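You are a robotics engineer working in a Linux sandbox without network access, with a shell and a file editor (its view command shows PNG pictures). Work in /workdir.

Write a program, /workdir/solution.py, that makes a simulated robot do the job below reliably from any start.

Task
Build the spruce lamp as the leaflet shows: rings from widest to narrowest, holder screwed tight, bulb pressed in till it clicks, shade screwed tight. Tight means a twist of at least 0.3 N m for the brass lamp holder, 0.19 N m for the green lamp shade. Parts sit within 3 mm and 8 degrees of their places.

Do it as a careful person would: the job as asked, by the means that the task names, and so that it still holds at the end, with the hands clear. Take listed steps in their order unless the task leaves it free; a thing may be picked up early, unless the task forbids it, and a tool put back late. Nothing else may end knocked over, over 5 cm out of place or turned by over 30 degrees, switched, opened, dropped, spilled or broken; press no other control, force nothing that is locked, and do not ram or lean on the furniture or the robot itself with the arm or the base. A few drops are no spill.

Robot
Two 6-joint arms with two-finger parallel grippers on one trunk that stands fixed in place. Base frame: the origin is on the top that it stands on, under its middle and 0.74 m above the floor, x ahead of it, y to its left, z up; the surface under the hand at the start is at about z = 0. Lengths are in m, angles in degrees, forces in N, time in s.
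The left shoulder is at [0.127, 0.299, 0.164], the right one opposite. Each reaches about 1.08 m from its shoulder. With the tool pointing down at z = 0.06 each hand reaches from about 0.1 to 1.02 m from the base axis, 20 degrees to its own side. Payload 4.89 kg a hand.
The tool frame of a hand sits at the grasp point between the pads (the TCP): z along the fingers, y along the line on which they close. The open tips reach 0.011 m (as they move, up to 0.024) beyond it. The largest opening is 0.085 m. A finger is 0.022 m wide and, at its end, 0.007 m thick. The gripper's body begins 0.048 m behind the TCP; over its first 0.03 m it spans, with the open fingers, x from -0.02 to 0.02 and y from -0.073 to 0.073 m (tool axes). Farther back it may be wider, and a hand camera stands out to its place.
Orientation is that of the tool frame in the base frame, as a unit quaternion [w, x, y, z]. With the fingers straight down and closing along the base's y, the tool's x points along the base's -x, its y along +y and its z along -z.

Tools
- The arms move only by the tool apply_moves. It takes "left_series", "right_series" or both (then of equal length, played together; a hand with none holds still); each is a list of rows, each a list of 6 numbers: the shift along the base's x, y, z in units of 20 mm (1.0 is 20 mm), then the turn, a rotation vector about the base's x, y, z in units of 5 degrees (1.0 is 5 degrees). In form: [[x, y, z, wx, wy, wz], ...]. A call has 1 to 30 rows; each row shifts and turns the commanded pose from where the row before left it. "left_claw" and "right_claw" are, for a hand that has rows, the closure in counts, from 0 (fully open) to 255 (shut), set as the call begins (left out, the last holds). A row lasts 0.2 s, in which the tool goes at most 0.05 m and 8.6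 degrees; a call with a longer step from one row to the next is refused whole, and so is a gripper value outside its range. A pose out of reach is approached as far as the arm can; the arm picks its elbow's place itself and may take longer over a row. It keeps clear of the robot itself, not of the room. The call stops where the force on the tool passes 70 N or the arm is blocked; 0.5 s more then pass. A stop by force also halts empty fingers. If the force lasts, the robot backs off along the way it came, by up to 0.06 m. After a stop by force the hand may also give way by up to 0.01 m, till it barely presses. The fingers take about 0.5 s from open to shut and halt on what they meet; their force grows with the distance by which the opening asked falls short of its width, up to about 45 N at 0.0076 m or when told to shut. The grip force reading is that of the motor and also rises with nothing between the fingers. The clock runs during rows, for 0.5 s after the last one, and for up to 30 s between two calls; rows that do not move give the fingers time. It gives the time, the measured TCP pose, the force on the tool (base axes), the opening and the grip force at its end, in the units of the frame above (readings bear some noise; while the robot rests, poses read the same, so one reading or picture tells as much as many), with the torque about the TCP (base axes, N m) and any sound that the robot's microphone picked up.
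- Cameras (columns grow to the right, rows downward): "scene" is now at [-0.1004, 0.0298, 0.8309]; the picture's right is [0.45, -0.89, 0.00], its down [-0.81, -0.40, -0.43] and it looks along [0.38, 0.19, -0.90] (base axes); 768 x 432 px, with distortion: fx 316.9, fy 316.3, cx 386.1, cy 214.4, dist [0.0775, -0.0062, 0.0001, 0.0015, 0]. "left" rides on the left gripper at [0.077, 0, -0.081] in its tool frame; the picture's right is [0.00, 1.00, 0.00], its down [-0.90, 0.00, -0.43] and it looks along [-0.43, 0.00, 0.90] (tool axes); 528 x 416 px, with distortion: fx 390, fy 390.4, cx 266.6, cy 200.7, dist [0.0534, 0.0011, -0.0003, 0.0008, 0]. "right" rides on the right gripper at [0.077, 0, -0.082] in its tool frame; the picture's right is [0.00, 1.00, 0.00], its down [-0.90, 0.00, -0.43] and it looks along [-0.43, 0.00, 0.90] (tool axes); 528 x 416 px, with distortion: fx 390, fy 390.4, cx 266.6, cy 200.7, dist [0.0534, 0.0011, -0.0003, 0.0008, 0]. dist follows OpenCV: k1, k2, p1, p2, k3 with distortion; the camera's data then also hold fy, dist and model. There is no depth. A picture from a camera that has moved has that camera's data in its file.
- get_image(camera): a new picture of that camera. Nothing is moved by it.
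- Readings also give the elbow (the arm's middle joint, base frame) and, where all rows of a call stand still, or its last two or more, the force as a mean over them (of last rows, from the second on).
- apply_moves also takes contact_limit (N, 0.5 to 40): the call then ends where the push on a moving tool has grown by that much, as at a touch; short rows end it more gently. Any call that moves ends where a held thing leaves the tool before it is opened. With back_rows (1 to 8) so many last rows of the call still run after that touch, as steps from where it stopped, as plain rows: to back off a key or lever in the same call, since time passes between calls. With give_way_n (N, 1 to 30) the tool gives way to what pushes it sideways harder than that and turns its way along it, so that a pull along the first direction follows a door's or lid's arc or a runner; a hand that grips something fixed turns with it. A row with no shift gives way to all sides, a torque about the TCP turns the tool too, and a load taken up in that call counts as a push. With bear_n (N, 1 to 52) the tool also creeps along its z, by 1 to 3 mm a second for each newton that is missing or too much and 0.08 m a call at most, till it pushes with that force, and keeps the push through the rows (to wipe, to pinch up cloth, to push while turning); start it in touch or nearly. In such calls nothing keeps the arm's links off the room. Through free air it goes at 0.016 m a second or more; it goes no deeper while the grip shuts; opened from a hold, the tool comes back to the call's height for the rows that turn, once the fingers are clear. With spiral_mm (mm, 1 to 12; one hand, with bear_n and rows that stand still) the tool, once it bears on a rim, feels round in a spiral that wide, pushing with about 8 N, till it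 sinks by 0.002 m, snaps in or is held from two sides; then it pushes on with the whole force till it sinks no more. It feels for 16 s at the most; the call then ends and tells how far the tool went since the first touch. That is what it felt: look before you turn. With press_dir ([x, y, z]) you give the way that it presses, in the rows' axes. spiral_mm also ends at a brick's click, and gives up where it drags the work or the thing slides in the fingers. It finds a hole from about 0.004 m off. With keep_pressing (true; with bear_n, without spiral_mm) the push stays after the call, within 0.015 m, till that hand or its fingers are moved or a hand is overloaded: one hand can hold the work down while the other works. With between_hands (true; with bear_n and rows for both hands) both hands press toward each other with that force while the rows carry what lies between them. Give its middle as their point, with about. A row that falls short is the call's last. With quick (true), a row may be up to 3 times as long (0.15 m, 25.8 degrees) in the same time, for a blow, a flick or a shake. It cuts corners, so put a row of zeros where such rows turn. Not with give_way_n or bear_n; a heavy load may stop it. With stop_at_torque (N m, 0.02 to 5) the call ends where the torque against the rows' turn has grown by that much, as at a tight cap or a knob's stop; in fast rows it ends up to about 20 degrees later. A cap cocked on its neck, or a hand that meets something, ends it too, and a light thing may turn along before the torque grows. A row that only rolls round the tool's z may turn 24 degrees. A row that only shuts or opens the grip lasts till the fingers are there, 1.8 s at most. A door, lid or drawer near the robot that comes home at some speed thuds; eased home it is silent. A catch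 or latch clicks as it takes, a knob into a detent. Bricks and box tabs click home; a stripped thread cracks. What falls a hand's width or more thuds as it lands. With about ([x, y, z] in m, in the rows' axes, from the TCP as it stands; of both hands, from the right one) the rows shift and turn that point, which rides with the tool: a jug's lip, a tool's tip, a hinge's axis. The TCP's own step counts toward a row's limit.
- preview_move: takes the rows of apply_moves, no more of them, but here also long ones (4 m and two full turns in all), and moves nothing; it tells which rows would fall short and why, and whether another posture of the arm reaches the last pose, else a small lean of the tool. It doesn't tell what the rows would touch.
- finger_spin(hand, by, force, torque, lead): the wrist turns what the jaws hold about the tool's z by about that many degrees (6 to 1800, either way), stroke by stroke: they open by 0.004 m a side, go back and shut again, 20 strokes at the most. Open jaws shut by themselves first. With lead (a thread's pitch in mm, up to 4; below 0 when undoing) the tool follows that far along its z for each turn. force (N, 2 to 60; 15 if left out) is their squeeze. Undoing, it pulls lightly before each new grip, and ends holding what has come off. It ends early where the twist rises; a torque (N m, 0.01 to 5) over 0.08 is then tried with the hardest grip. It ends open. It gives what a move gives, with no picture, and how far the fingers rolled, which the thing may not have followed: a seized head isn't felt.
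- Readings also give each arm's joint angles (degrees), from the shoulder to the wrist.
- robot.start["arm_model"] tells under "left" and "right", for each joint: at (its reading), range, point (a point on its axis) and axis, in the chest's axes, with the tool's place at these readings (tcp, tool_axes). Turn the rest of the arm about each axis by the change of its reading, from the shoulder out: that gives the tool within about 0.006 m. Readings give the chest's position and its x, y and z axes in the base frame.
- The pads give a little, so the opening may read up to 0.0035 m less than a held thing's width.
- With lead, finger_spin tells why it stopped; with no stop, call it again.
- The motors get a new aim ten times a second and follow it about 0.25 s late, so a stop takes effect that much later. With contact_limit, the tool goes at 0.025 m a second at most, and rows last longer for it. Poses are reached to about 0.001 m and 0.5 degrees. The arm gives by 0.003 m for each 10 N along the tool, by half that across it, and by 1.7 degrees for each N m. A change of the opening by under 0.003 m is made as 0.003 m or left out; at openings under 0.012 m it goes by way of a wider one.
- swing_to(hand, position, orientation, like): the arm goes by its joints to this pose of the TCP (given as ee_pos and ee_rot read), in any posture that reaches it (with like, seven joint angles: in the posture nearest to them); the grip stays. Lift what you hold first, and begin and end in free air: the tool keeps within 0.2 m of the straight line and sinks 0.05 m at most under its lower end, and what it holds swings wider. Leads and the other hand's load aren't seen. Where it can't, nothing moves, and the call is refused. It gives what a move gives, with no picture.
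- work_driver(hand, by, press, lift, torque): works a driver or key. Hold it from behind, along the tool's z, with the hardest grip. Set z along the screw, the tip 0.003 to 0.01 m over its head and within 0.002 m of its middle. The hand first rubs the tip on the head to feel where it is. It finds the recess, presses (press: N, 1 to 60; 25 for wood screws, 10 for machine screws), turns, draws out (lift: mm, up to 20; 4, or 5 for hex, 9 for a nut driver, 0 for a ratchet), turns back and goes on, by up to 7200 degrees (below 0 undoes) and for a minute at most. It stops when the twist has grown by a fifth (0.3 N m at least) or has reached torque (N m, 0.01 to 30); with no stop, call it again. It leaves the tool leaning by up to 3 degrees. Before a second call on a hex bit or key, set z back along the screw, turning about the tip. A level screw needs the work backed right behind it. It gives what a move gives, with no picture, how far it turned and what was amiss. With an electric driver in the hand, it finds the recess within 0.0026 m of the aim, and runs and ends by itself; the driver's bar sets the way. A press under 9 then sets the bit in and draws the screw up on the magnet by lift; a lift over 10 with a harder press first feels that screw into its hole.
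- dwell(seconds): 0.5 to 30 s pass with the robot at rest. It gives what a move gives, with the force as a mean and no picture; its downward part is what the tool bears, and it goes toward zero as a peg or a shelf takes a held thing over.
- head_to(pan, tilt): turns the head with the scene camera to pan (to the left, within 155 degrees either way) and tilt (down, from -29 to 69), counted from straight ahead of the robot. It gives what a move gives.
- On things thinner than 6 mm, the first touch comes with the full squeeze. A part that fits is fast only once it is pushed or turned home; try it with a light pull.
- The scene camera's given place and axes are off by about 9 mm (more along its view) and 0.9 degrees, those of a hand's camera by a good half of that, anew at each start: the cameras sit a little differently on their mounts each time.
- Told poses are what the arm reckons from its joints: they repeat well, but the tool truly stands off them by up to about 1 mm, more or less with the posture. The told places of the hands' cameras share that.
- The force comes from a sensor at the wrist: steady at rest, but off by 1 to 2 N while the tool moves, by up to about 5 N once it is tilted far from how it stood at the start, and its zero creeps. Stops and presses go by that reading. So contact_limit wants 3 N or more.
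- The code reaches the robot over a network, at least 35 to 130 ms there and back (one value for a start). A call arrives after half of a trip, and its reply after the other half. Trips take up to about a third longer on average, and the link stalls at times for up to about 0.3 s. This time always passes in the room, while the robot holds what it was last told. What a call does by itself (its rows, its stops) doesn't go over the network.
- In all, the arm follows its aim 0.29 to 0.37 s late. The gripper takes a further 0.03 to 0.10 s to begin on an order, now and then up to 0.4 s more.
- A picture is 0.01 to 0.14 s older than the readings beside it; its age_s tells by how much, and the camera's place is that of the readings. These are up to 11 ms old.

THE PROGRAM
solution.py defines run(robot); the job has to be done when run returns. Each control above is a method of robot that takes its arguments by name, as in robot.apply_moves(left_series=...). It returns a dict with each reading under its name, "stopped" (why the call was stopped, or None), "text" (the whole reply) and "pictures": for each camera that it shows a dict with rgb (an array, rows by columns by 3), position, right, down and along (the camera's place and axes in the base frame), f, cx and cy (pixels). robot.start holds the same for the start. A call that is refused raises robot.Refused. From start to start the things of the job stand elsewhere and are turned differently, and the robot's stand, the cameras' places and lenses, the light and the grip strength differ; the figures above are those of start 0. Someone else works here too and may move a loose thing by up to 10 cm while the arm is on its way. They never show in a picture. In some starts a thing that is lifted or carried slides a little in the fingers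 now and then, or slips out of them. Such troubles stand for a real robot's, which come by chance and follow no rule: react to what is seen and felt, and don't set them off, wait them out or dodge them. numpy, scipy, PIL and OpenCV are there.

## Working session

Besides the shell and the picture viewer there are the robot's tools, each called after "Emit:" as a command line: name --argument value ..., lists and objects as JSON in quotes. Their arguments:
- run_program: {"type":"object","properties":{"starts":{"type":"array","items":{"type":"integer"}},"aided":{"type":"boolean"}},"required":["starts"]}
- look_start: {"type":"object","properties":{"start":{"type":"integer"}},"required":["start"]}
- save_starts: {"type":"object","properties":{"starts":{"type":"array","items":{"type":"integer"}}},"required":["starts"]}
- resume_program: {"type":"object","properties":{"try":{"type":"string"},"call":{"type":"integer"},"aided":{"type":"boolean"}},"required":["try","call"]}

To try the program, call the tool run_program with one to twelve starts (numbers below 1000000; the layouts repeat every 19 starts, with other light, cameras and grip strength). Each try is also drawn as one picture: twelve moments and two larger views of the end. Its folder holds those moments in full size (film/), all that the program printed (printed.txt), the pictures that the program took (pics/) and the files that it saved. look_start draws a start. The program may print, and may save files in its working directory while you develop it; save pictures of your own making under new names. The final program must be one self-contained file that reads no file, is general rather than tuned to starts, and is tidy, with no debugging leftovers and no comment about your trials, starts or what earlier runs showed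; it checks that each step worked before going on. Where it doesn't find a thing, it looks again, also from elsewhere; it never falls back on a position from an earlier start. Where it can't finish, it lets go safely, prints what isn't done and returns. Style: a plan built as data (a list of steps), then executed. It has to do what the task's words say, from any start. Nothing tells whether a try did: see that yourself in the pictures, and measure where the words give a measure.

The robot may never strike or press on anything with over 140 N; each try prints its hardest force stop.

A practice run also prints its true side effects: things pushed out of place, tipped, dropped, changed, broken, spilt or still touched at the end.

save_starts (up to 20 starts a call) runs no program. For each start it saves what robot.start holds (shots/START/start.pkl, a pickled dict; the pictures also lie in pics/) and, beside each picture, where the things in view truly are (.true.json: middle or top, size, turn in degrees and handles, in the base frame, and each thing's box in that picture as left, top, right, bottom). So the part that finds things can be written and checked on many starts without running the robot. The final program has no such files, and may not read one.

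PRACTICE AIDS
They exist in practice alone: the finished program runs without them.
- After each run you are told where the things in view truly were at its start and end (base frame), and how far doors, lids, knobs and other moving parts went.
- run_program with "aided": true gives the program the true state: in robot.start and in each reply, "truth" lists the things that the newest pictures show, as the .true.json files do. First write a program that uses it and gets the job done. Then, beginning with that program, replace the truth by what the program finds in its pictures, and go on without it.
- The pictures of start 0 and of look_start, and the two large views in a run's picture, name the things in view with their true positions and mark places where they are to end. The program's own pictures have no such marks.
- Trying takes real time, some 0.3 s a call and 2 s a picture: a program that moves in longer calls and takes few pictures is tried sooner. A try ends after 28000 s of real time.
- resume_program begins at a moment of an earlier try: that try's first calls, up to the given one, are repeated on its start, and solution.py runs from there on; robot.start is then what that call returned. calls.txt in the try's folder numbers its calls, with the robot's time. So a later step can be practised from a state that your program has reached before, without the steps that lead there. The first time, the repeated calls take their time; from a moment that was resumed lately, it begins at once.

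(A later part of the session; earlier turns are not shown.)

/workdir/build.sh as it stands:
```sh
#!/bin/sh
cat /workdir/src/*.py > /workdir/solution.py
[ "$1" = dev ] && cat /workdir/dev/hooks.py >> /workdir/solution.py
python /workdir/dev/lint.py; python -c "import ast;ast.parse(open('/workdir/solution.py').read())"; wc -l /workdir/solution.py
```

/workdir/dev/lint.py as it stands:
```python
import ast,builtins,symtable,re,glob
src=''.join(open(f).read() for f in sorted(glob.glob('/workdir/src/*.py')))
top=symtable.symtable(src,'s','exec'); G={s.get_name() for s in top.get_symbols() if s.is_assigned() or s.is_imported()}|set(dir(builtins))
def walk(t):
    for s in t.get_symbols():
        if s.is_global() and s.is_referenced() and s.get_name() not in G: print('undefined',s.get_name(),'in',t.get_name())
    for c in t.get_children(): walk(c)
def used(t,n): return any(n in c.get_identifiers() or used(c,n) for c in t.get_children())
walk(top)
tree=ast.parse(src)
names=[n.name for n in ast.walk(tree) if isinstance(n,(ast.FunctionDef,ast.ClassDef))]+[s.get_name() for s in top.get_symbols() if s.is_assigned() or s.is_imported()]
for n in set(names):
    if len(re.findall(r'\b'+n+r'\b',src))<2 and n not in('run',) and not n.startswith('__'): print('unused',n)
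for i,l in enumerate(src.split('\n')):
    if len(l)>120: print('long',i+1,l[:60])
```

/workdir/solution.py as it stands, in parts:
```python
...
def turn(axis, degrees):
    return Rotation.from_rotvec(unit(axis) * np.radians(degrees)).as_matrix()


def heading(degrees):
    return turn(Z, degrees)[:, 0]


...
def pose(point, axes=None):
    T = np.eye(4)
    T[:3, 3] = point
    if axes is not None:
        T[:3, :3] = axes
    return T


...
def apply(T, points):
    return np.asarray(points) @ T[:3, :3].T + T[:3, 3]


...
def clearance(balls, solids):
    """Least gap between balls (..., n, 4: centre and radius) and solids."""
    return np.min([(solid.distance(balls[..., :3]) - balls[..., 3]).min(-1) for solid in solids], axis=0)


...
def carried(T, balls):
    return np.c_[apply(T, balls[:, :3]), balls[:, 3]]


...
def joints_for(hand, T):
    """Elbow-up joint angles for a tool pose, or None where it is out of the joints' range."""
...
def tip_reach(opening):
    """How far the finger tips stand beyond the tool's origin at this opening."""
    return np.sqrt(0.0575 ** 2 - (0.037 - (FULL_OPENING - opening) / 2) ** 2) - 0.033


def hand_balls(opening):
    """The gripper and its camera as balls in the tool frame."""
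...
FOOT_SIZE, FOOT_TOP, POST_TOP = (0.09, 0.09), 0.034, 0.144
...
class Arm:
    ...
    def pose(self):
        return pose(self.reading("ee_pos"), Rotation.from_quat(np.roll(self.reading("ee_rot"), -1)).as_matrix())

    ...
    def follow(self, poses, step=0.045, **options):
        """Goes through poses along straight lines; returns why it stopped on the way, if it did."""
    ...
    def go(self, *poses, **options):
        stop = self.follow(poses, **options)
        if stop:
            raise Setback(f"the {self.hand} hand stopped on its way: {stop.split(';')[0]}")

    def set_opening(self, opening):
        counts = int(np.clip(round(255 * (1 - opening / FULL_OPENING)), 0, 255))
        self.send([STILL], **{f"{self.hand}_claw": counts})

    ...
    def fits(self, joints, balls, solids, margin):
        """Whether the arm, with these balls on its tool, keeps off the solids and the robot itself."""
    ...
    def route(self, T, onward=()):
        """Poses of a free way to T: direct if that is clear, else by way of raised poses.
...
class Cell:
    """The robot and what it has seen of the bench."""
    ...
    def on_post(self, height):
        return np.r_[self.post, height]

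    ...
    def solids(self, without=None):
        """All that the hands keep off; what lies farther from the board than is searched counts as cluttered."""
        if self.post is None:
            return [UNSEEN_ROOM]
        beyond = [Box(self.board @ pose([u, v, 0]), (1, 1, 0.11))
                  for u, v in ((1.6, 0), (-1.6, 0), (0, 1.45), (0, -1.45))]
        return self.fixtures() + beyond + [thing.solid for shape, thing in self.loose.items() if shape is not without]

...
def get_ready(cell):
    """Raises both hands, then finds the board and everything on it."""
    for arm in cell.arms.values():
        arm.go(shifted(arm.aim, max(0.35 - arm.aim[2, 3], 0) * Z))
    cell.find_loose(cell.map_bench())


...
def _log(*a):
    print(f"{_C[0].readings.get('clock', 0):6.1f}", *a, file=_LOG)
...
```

View /workdir/runs/016_start1/film.png

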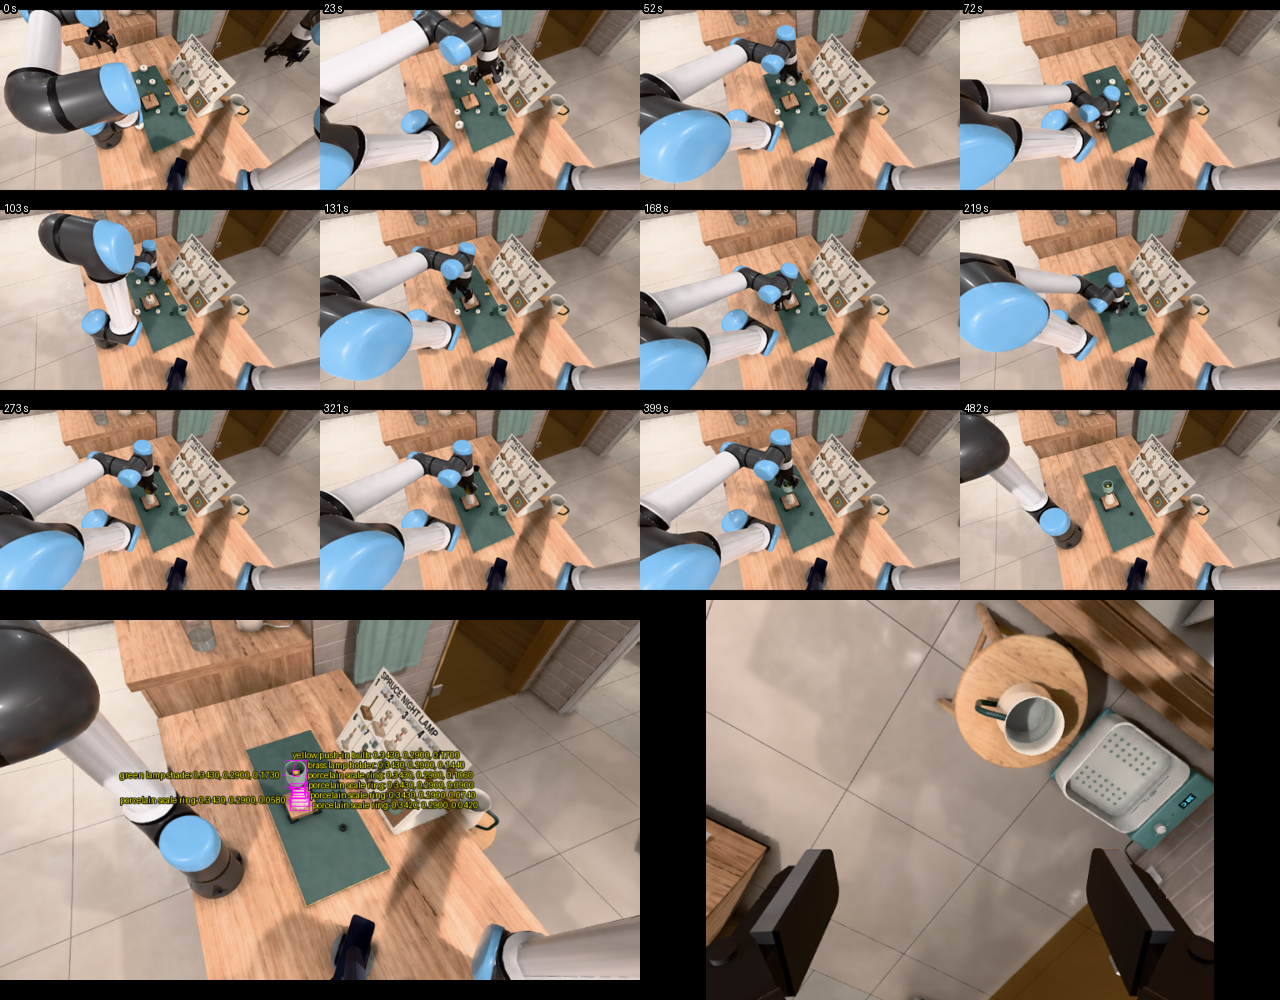

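```bash
cd /workdir && ./build.sh dev && cat >> solution.py <<'E'

def run(robot):
    cell = Cell(robot); get_ready(cell); arm = cell.arms['left']; arm.set_opening(0.056)
    top = cell.on_post(POST_TOP); hb = hand_balls(arm.opening)
    def place(yaw, roll, z, r):
        zt = heading(yaw); down = heading(roll)
        axes = np.c_[-Z, np.cross(zt, -Z), zt] @ turn(Z, -roll)
        return pose(top - axes @ (r * down + z * Z), axes)
    for roll, zs in ((180, (-0.055, -0.07, -0.08, -0.09, -0.1, -0.115, -0.13, -0.145, -0.16)), (135, (-0.07, -0.085, -0.1, -0.125, -0.145)), (90, (-0.045, -0.06, -0.075, -0.09, -0.105, -0.125, -0.145))):
        for z in zs:
            r0 = 0.095 if roll == 90 else 0.08
            ys = sorted([y for y in range(0, 360, 15) if all(arm.fits(joints_for('left', place(y, roll, z, r)), hb, cell.solids()[:4], 0.01) for r in (r0, 0.02))], key=lambda y: np.abs(joints_for('left', place(y, roll, z, r0)) - arm.joints).sum())
            for y in ys[:4]:
                poses = arm.route(place(y, roll, z, r0))
                if poses:
                    arm.go(*poses); s = arm.follow([place(y, roll, z, 0.015)], step=0.004, contact_limit=4)
                    p = apply(np.linalg.inv(arm.pose), top)
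                    _log('PROBE', roll, z, bool(s), p * 1000, 'model gap', round(1000 * clearance(carried(arm.pose, hb), cell.solids()[4:5]), 1))
                    arm.go(place(y, roll, z, r0)); break
E
```

```text
1712 /workdir/solution.py
```

Emit:
run_program --starts '[1]' --aided true

```text
start 1: the program ran to its end; ended at 156 s after 115 calls; force stops 0; side effects: none; picture: runs/017_start1/film.png
truly, at the start (base frame, m): porcelain scale ring middle [0.593, 0.455, 0.02], turned -68.0 degrees; porcelain scale ring middle [0.176, 0.285, 0.016], turned -35.0 degrees; porcelain scale ring middle [0.498, 0.343, 0.02], turned 37.0 degrees; porcelain scale ring middle [0.462, 0.434, 0.02], turned 48.0 degrees; porcelain scale ring middle [0.299, 0.216, 0.02], turned -135.0 degrees; brass lamp holder middle [0.547, 0.241, 0.014], turned 8.0 degrees; yellow push-in bulb middle [0.44, 0.214, 0.021], turned -162.0 degrees; green lamp shade middle [0.35, 0.076, 0.042], turned 111.0 degrees; lamp foot middle [0.342, 0.29, 0.078], turned -134.0 degrees; lamp work board middle [0.364, 0.269, 0.01], turned -134.0 degrees; lamp leaflet middle [0.57, 0.065, 0.133], turned -134.0 degrees
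truly, at the end (base frame, m): porcelain scale ring middle [0.593, 0.455, 0.02], turned -68.0 degrees; porcelain scale ring middle [0.176, 0.285, 0.016], turned -35.0 degrees; porcelain scale ring middle [0.498, 0.343, 0.02], turned 37.0 degrees; porcelain scale ring middle [0.247, 0.333, 0.02], turned -95.0 degrees; porcelain scale ring middle [0.462, 0.434, 0.02], turned 48.0 degrees; porcelain scale ring middle [0.299, 0.216, 0.02], turned -135.0 degrees; brass lamp holder middle [0.547, 0.241, 0.014], turned 8.0 degrees; yellow push-in bulb middle [0.438, 0.213, 0.021], turned -154.0 degrees; green lamp shade middle [0.35, 0.076, 0.042], turned 111.0 degrees; lamp foot middle [0.342, 0.29, 0.078], turned -134.0 degrees; lamp work board middle [0.364, 0.269, 0.01], turned -134.0 degrees; lamp leaflet middle [0.57, 0.065, 0.133], turned -134.0 degrees
```

```bash
cd /workdir && ./build.sh dev; grep PROBE runs/017_start1/log.txt | head -30
```

```text
1712 /workdir/solution.py
  43.5 PROBE 180 -0.055 False [-15.2  -0.2 -54.7] model gap -1.6
  50.1 PROBE 180 -0.07 False [-15.7   0.1 -69.5] model gap -12.0
  54.9 PROBE 180 -0.08 True [-52.5   0.2 -80. ] model gap 12.6
  59.5 PROBE 180 -0.09 True [-52.4   0.  -89.7] model gap 10.7
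  64.3 PROBE 180 -0.1 True [ -52.7   -0.5 -100.3] model gap 10.7
  68.8 PROBE 180 -0.115 True [ -52.6    0.  -114.3] model gap 11.4
  74.2 PROBE 180 -0.13 True [ -37.7    0.7 -130.5] model gap -4.3
  79.6 PROBE 180 -0.145 True [ -37.6   -0.4 -144.8] model gap -3.1
  85.0 PROBE 180 -0.16 True [ -37.5   -0.2 -160.1] model gap -4.5
  91.8 PROBE 135 -0.07 True [-21.1  20.7 -69.7] model gap -3.1
  98.0 PROBE 135 -0.085 True [-18.1  18.  -85.2] model gap -14.6
 103.8 PROBE 135 -0.1 True [-24.9  25.2 -99.7] model gap -6.5
 109.3 PROBE 135 -0.125 True [ -26.6   25.9 -124.7] model gap -4.9
 114.7 PROBE 135 -0.145 True [ -26.5   26.3 -145.2] model gap -3.4
 120.6 PROBE 90 -0.045 True [  0.1  62.4 -44.3] model gap -2.3
 125.4 PROBE 90 -0.06 True [ -0.3  65.3 -59.9] model gap -5.3
 129.9 PROBE 90 -0.075 True [  0.1  67.3 -75. ] model gap 0.1
 135.7 PROBE 90 -0.09 True [ -0.8  45.5 -90.9] model gap -1.3
 141.9 PROBE 90 -0.105 True [  -0.3   38.  -104.3] model gap -4.1
 148.2 PROBE 90 -0.125 True [   0.    36.6 -124.7] model gap -5.4
 154.6 PROBE 90 -0.145 True [  -0.3   36.9 -145.3] model gap -3.9
```

```bash
cd /workdir && ./build.sh dev && cat >> solution.py <<'E'

def run(robot):
    cell = Cell(robot); get_ready(cell); arm = cell.arms['left']; arm.set_opening(0.034)
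    top = cell.on_post(POST_TOP); hb = hand_balls(arm.opening)
    def place(yaw, roll, p, r):
        zt = heading(yaw); down = heading(roll)
        axes = np.c_[-Z, np.cross(zt, -Z), zt] @ turn(Z, -roll)
        return pose(top - axes @ (r * down + p), axes)
    P = [(0, [0, 0, z], 0.135) for z in (-0.058, -0.068, -0.08, -0.092, -0.105, -0.118, -0.13)] + [(90, [x, 0, z], 0.09) for x, z in ((-0.048, -0.1), (0.05, -0.1), (0.07, -0.09), (0.09, -0.09))] + [(-90, [0.08, 0, -0.09], 0.09)] + [(90, [0, 0, z], 0.09) for z in (0.026, 0.022, 0.018, 0.01, 0, -0.01, -0.02, -0.035, -0.05, -0.07)]
    for roll, p, r0 in P:
        p = np.array(p)
        ys = sorted([y for y in range(0, 360, 15) if all(arm.fits(joints_for('left', place(y, roll, p, r)), hb, cell.solids()[:4], 0.005) for r in (r0, 0.02))], key=lambda y: np.abs(joints_for('left', place(y, roll, p, r0)) - arm.joints).sum())
        for y in ys[:4]:
            poses = arm.route(place(y, roll, p, r0))
            if poses:
                arm.go(*poses); s = arm.follow([place(y, roll, p, 0.005 if roll else 0.03)], step=0.004, contact_limit=4)
                q = apply(np.linalg.inv(arm.pose), top)
                _log('PROBE', roll, p * 1000, bool(s), q * 1000, 'model gap', round(1000 * clearance(carried(arm.pose, hb), cell.solids()[4:5]), 1), arm.opening, round(tip_reach(arm.opening), 4))
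                arm.go(place(y, roll, p, r0)); break
E
```

```text
1712 /workdir/solution.py
```

Emit:
run_program --starts '[1]' --aided true

```text
start 1: the program ran to its end; ended at 144 s after 91 calls; force stops 0; side effects: none; picture: runs/018_start1/film.png
truly, at the start (base frame, m): porcelain scale ring middle [0.593, 0.455, 0.02], turned -68.0 degrees; porcelain scale ring middle [0.176, 0.285, 0.016], turned -35.0 degrees; porcelain scale ring middle [0.498, 0.343, 0.02], turned 37.0 degrees; porcelain scale ring middle [0.462, 0.434, 0.02], turned 48.0 degrees; porcelain scale ring middle [0.299, 0.216, 0.02], turned -135.0 degrees; brass lamp holder middle [0.547, 0.241, 0.014], turned 8.0 degrees; yellow push-in bulb middle [0.44, 0.214, 0.021], turned -162.0 degrees; green lamp shade middle [0.35, 0.076, 0.042], turned 111.0 degrees; lamp foot middle [0.342, 0.29, 0.078], turned -134.0 degrees; lamp work board middle [0.364, 0.269, 0.01], turned -134.0 degrees; lamp leaflet middle [0.57, 0.065, 0.133], turned -134.0 degrees
truly, at the end (base frame, m): porcelain scale ring middle [0.593, 0.455, 0.02], turned -68.0 degrees; porcelain scale ring middle [0.176, 0.285, 0.016], turned -35.0 degrees; porcelain scale ring middle [0.498, 0.343, 0.02], turned 37.0 degrees; porcelain scale ring middle [0.247, 0.333, 0.02], turned -95.0 degrees; porcelain scale ring middle [0.462, 0.434, 0.02], turned 48.0 degrees; porcelain scale ring middle [0.299, 0.216, 0.02], turned -135.0 degrees; brass lamp holder middle [0.547, 0.241, 0.014], turned 8.0 degrees; yellow push-in bulb middle [0.438, 0.213, 0.021], turned -154.0 degrees; green lamp shade middle [0.35, 0.076, 0.042], turned 111.0 degrees; lamp foot middle [0.342, 0.29, 0.078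], turned -134.0 degrees; lamp work board middle [0.364, 0.269, 0.01], turned -134.0 degrees; lamp leaflet middle [0.57, 0.065, 0.133], turned -134.0 degrees
```

```bash
cd /workdir && ./build.sh dev; grep PROBE runs/018_start1/log.txt | cut -c14- | head -30
```

```text
1712 /workdir/solution.py
90 [ -48.    0. -100.] True [-48.1  15.4 -99.5] model gap 3.8 0.0343 0.0233
90 [  50.    0. -100.] False [ 49.5   4.6 -99.7] model gap -17.4 0.0343 0.0233
90 [ 70.   0. -90.] True [ 70.6  12.2 -90. ] model gap -9.2 0.0343 0.0233
90 [ 90.   0. -90.] True [ 89.8  11.6 -90.1] model gap -9.1 0.0343 0.0233
-90 [ 80.   0. -90.] True [ 80.1 -11.5 -89.4] model gap -10.5 0.0343 0.0233
90 [ 0.  0. 26.] True [ 0.1 21.9 26.2] model gap -1.6 0.0343 0.0233
90 [ 0.  0. 22.] True [ 0.4 19.5 21.9] model gap -4.7 0.0348 0.0233
90 [ 0.  0. 18.] True [ 0.1 29.6 18.1] model gap -0.9 0.0343 0.0233
90 [ 0.  0. 10.] True [-0.1 30.1  9.9] model gap -1.2 0.034 0.0233
90 [0 0 0] True [-0.5 30.4 -0.1] model gap -1.3 0.0343 0.0233
90 [  0.   0. -10.] True [ 0.  31.3 -9.5] model gap -2.0 0.0343 0.0233
90 [  0.   0. -20.] True [  0.2  46.6 -20. ] model gap 1.1 0.0343 0.0233
90 [  0.   0. -35.] True [  0.2  49.  -35.7] model gap -5.6 0.0343 0.0233
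90 [  0.   0. -50.] True [  0.1  59.3 -50. ] model gap -4.2 0.0343 0.0233
90 [  0.   0. -70.] True [ -0.5  65.7 -69.5] model gap -2.1 0.0343 0.0233
```

```bash
cd /workdir && ls && wc -l src/*.py && cat build.sh && cat src/a_geometry.py src/b_arm.py
```

```text
build.sh
dev
m.png
m_0.png
m_12.png
m_18.png
m_6.png
mont.py
pics
runs
shots
solution.py
src
src_v1
start0
summ.py
t1.py
  117 src/a_geometry.py
  101 src/b_arm.py
  184 src/c_camera.py
  195 src/d_parts.py
  165 src/e_finders.py
  162 src/f_motion.py
  105 src/g_cell.py
  179 src/h_planning.py
  384 src/i_skills.py
   43 src/j_plan.py
 1635 total
#!/bin/sh
cat /workdir/src/*.py > /workdir/solution.py
[ "$1" = dev ] && cat /workdir/dev/hooks.py >> /workdir/solution.py
python /workdir/dev/lint.py; python -c "import ast;ast.parse(open('/workdir/solution.py').read())"; wc -l /workdir/solution.py
"""Builds the spruce lamp: six rings, the holder, the bulb and the shade, in that order.

Lengths are in metres, angles in degrees. A pose is a 4 x 4 matrix in the base frame.
"""
import heapq
from dataclasses import dataclass
from itertools import islice

import cv2
import numpy as np
from scipy import ndimage
from scipy.optimize import least_squares
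from scipy.spatial.transform import Rotation

# ----------------------------------------------------------------------------- geometry

X, Y, Z = np.eye(3)


class Setback(Exception):
    """A step did not work out; the message says what was seen or felt."""


def unit(v):
    v = np.asarray(v, float)
    return v / np.maximum(np.linalg.norm(v, axis=-1, keepdims=True), 1e-12)


def turn(axis, degrees):
    return Rotation.from_rotvec(unit(axis) * np.radians(degrees)).as_matrix()


def heading(degrees):
    return turn(Z, degrees)[:, 0]


def angle_between(a, b):
    return float(np.degrees(np.arccos(np.clip(unit(a) @ unit(b), -1, 1))))


def pose(point, axes=None):
    T = np.eye(4)
    T[:3, 3] = point
    if axes is not None:
        T[:3, :3] = axes
    return T


def shifted(T, offset):
    return pose(T[:3, 3] + offset, T[:3, :3])


def apply(T, points):
    return np.asarray(points) @ T[:3, :3].T + T[:3, 3]


def frame_about(axis):
    """Right-handed axes whose third is the given one."""
    axis = unit(axis)
    first = unit(np.cross(Y if abs(axis[1]) < 0.9 else X, axis))
    return np.c_[first, np.cross(axis, first), axis]


def pointing_down(yaw):
    """Tool axes with the fingers straight down and the hand camera looking toward this heading."""
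    return turn(Z, yaw) @ np.diag([-1.0, 1.0, -1.0])


def difference(A, B):
    """Shift and rotation vector (degrees) that take pose A to pose B."""
    return B[:3, 3] - A[:3, 3], Rotation.from_matrix(B[:3, :3] @ A[:3, :3].T).as_rotvec(degrees=True)


def between(A, B, share):
    shift, spin = difference(A, B)
    return pose(A[:3, 3] + share * shift, Rotation.from_rotvec(share * spin, degrees=True).as_matrix() @ A[:3, :3])


@dataclass
class Box:
    place: np.ndarray
    half: tuple

    def distance(self, points):
        d = np.abs((points - self.place[:3, 3]) @ self.place[:3, :3]) - self.half
        return np.linalg.norm(np.maximum(d, 0), axis=-1) + np.minimum(d.max(-1), 0)


@dataclass
class Cylinder:
    centre: np.ndarray
    axis: np.ndarray
    radius: float
    half: float

    def distance(self, points):
        offset = points - self.centre
        along = offset @ self.axis
        across = np.sqrt(np.maximum((offset ** 2).sum(-1) - along ** 2, 0)) - self.radius
        along = np.abs(along) - self.half
        return np.hypot(np.maximum(across, 0), np.maximum(along, 0)) + np.minimum(np.maximum(across, along), 0)


def clearance(balls, solids):
    """Least gap between balls (..., n, 4: centre and radius) and solids."""
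    return np.min([(solid.distance(balls[..., :3]) - balls[..., 3]).min(-1) for solid in solids], axis=0)


def ball_chain(a, b, radius):
    count = int(np.linalg.norm(np.subtract(b, a)) / radius) + 2
    return np.c_[np.linspace(a, b, count), np.full(count, radius)]


def carried(T, balls):
    return np.c_[apply(T, balls[:, :3]), balls[:, 3]]


# ----------------------------------------------------------------------------- the robot's build

SIDE = {"left": -1, "right": 1}
OTHER = {"left": "right", "right": "left"}
SHOULDER = {"left": np.array([0.06, 0.42, 0.164]), "right": np.array([0.06, -0.42, 0.164])}
UPPER_ARM, FOREARM, WRIST_OFFSET, WRIST_LINK, HAND_LENGTH = 0.425, 0.392, 0.134, 0.1, 0.242
JOINT_LOW = np.array([-166, -90, 12, -60, 20, -170])
JOINT_HIGH = np.array([166, 105, 158, 265, 160, 170])
PARKED = {"left": np.array([-160.0, 0, 75, 75, 90, 0]), "right": np.array([-10.0, 0, 75, 75, 90, 0])}
FULL_OPENING = 0.085
MAST = [Cylinder(np.array([0, 0, 0.055]), Z, 0.05, 0.055), Box(pose([-0.01, 0, 0.113]), (0.087, 0.032, 0.014)),
        Cylinder(np.array([-0.07, 0, 0.48]), unit([-0.18, 0, 1]), 0.025, 0.37)]


def linkage(hand, joints):
    """Sideways direction of the arm's plane, elbow, wrist (both in that plane), wrist link and tool pose."""
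    side, q = SIDE[hand], np.radians(joints)
    ahead = np.array([np.cos(q[0]), side * np.sin(q[0]), 0])
    inward = side * np.cross(Z, ahead)
    elbow = SHOULDER[hand] + UPPER_ARM * (np.sin(q[1]) * ahead + np.cos(q[1]) * Z)
    wrist = elbow + FOREARM * (np.sin(q[1] + q[2]) * ahead + np.cos(q[1] + q[2]) * Z)
    pitch = q[1] + q[2] - q[3]
    link = np.cos(pitch) * ahead - np.sin(pitch) * Z
    z = -(np.sin(pitch) * ahead + np.cos(pitch) * Z) * np.sin(q[4]) + inward * np.cos(q[4])
    x = -link * np.cos(q[5]) - np.cross(z, link) * np.sin(side * q[5])
    point = wrist + WRIST_OFFSET * inward + WRIST_LINK * link + HAND_LENGTH * z
    return inward, elbow, wrist, link, pose(point, np.c_[x, np.cross(z, x), z])


def tool_pose(hand, joints):
    return linkage(hand, joints)[-1]


def joints_for(hand, T):
    """Elbow-up joint angles for a tool pose, or None where it is out of the joints' range."""
    side, x, z = SIDE[hand], T[:3, 0], T[:3, 2]
    centre = T[:3, 3] - HAND_LENGTH * z - SHOULDER[hand]
    reach = np.hypot(*centre[:2])
    if reach < WRIST_OFFSET + 0.02:
        return None
    bearing = np.arctan2(centre[1], centre[0]) - np.arcsin(side * WRIST_OFFSET / reach)
    ahead = np.array([np.cos(bearing), np.sin(bearing), 0])
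    pitch = np.arctan2(-z @ ahead, -z[2])
    link = np.cos(pitch) * ahead - np.sin(pitch) * Z
    wrist = centre - WRIST_LINK * link
    bend = ((wrist @ ahead) ** 2 + wrist[2] ** 2 - UPPER_ARM ** 2 - FOREARM ** 2) / (2 * UPPER_ARM * FOREARM)
    if abs(bend) > 1:
        return None
    elbow = np.arccos(bend)
    lift = np.arctan2(wrist @ ahead, wrist[2]) - np.arctan2(FOREARM * np.sin(elbow), UPPER_ARM + FOREARM * bend)
    swivel = np.arccos(np.clip(side * z @ np.cross(Z, ahead), -1, 1))
    roll = side * np.arctan2(-x @ np.cross(z, link), -x @ link)
    joints = np.degrees([side * bearing, lift, elbow, lift + elbow - pitch, swivel, roll])
    joints[0] = (joints[0] + 180) % 360 - 180
    joints[3] = (joints[3] + 76) % 360 - 76
    return joints if np.all((JOINT_LOW <= joints) & (joints <= JOINT_HIGH)) else None


def tip_reach(opening):
    """How far the finger tips stand beyond the tool's origin at this opening."""
    return np.sqrt(0.0575 ** 2 - (0.037 - (FULL_OPENING - opening) / 2) ** 2) - 0.033


def hand_balls(opening):
    """The gripper and its camera as balls in the tool frame."""
    tip, half, chains = tip_reach(opening), opening / 2, []
    for side in (-1, 1):
        for x in (-0.008, 0, 0.008):
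            chains.append(ball_chain([x, side * (half + 0.0035), tip - 0.0035],
                                     [x, side * (half + 0.0035), tip - 0.02], 0.0035)[::2])
        for x in (-0.005, 0.005):
            chains.append(ball_chain([x, side * (half + 0.008), tip - 0.011],
                                     [x, side * (half + 0.009), tip - 0.036], 0.006))
            chains.append(ball_chain([x, side * (half + 0.013), tip - 0.048],
                                     [x, side * (0.052 + half / 5), -0.062], 0.013))
    chains.append(ball_chain([0, -0.04, -0.068], [0, 0.04, -0.068], 0.02))
    chains.append(ball_chain([0, 0, -0.1], [0, 0, -0.16], 0.042))
    chains.append(ball_chain([0.05, 0, -0.1], [0.08, 0, -0.094], 0.022))
    return np.vstack(chains)


def arm_balls(hand, joints):
    """An arm without its gripper as balls: the trunk end (base to elbow), the forearm and the wrist."""
    inward, elbow, wrist, link, T = linkage(hand, joints)
    shoulder, z = SHOULDER[hand], T[:3, 2]
    knee = wrist + WRIST_OFFSET * inward
    trunk = [ball_chain(shoulder - 0.15 * Z, shoulder - 0.11 * Z, 0.072),
             ball_chain(shoulder - 0.08 * Z, shoulder + 0.02 * Z, 0.06),
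             ball_chain(shoulder + 0.04 * inward, shoulder + 0.158 * inward, 0.06),
             ball_chain(shoulder + 0.138 * inward, elbow + 0.138 * inward, 0.05),
             ball_chain(elbow + 0.027 * inward, elbow + 0.147 * inward, 0.056)]
    hinge = [ball_chain(wrist - 0.013 * inward, knee, 0.04),
             ball_chain(knee - 0.02 * link, knee + WRIST_LINK * link, 0.04),
             ball_chain(knee + WRIST_LINK * link - 0.02 * z, knee + WRIST_LINK * link + 0.07 * z, 0.04)]
    return np.vstack(trunk), ball_chain(elbow + 0.007 * inward, wrist + 0.007 * inward, 0.038), np.vstack(hinge)


def ball_gap(a, b):
    return (np.linalg.norm(a[:, None, :3] - b[None, :, :3], axis=-1) - a[:, None, 3] - b[None, :, 3]).min()
```

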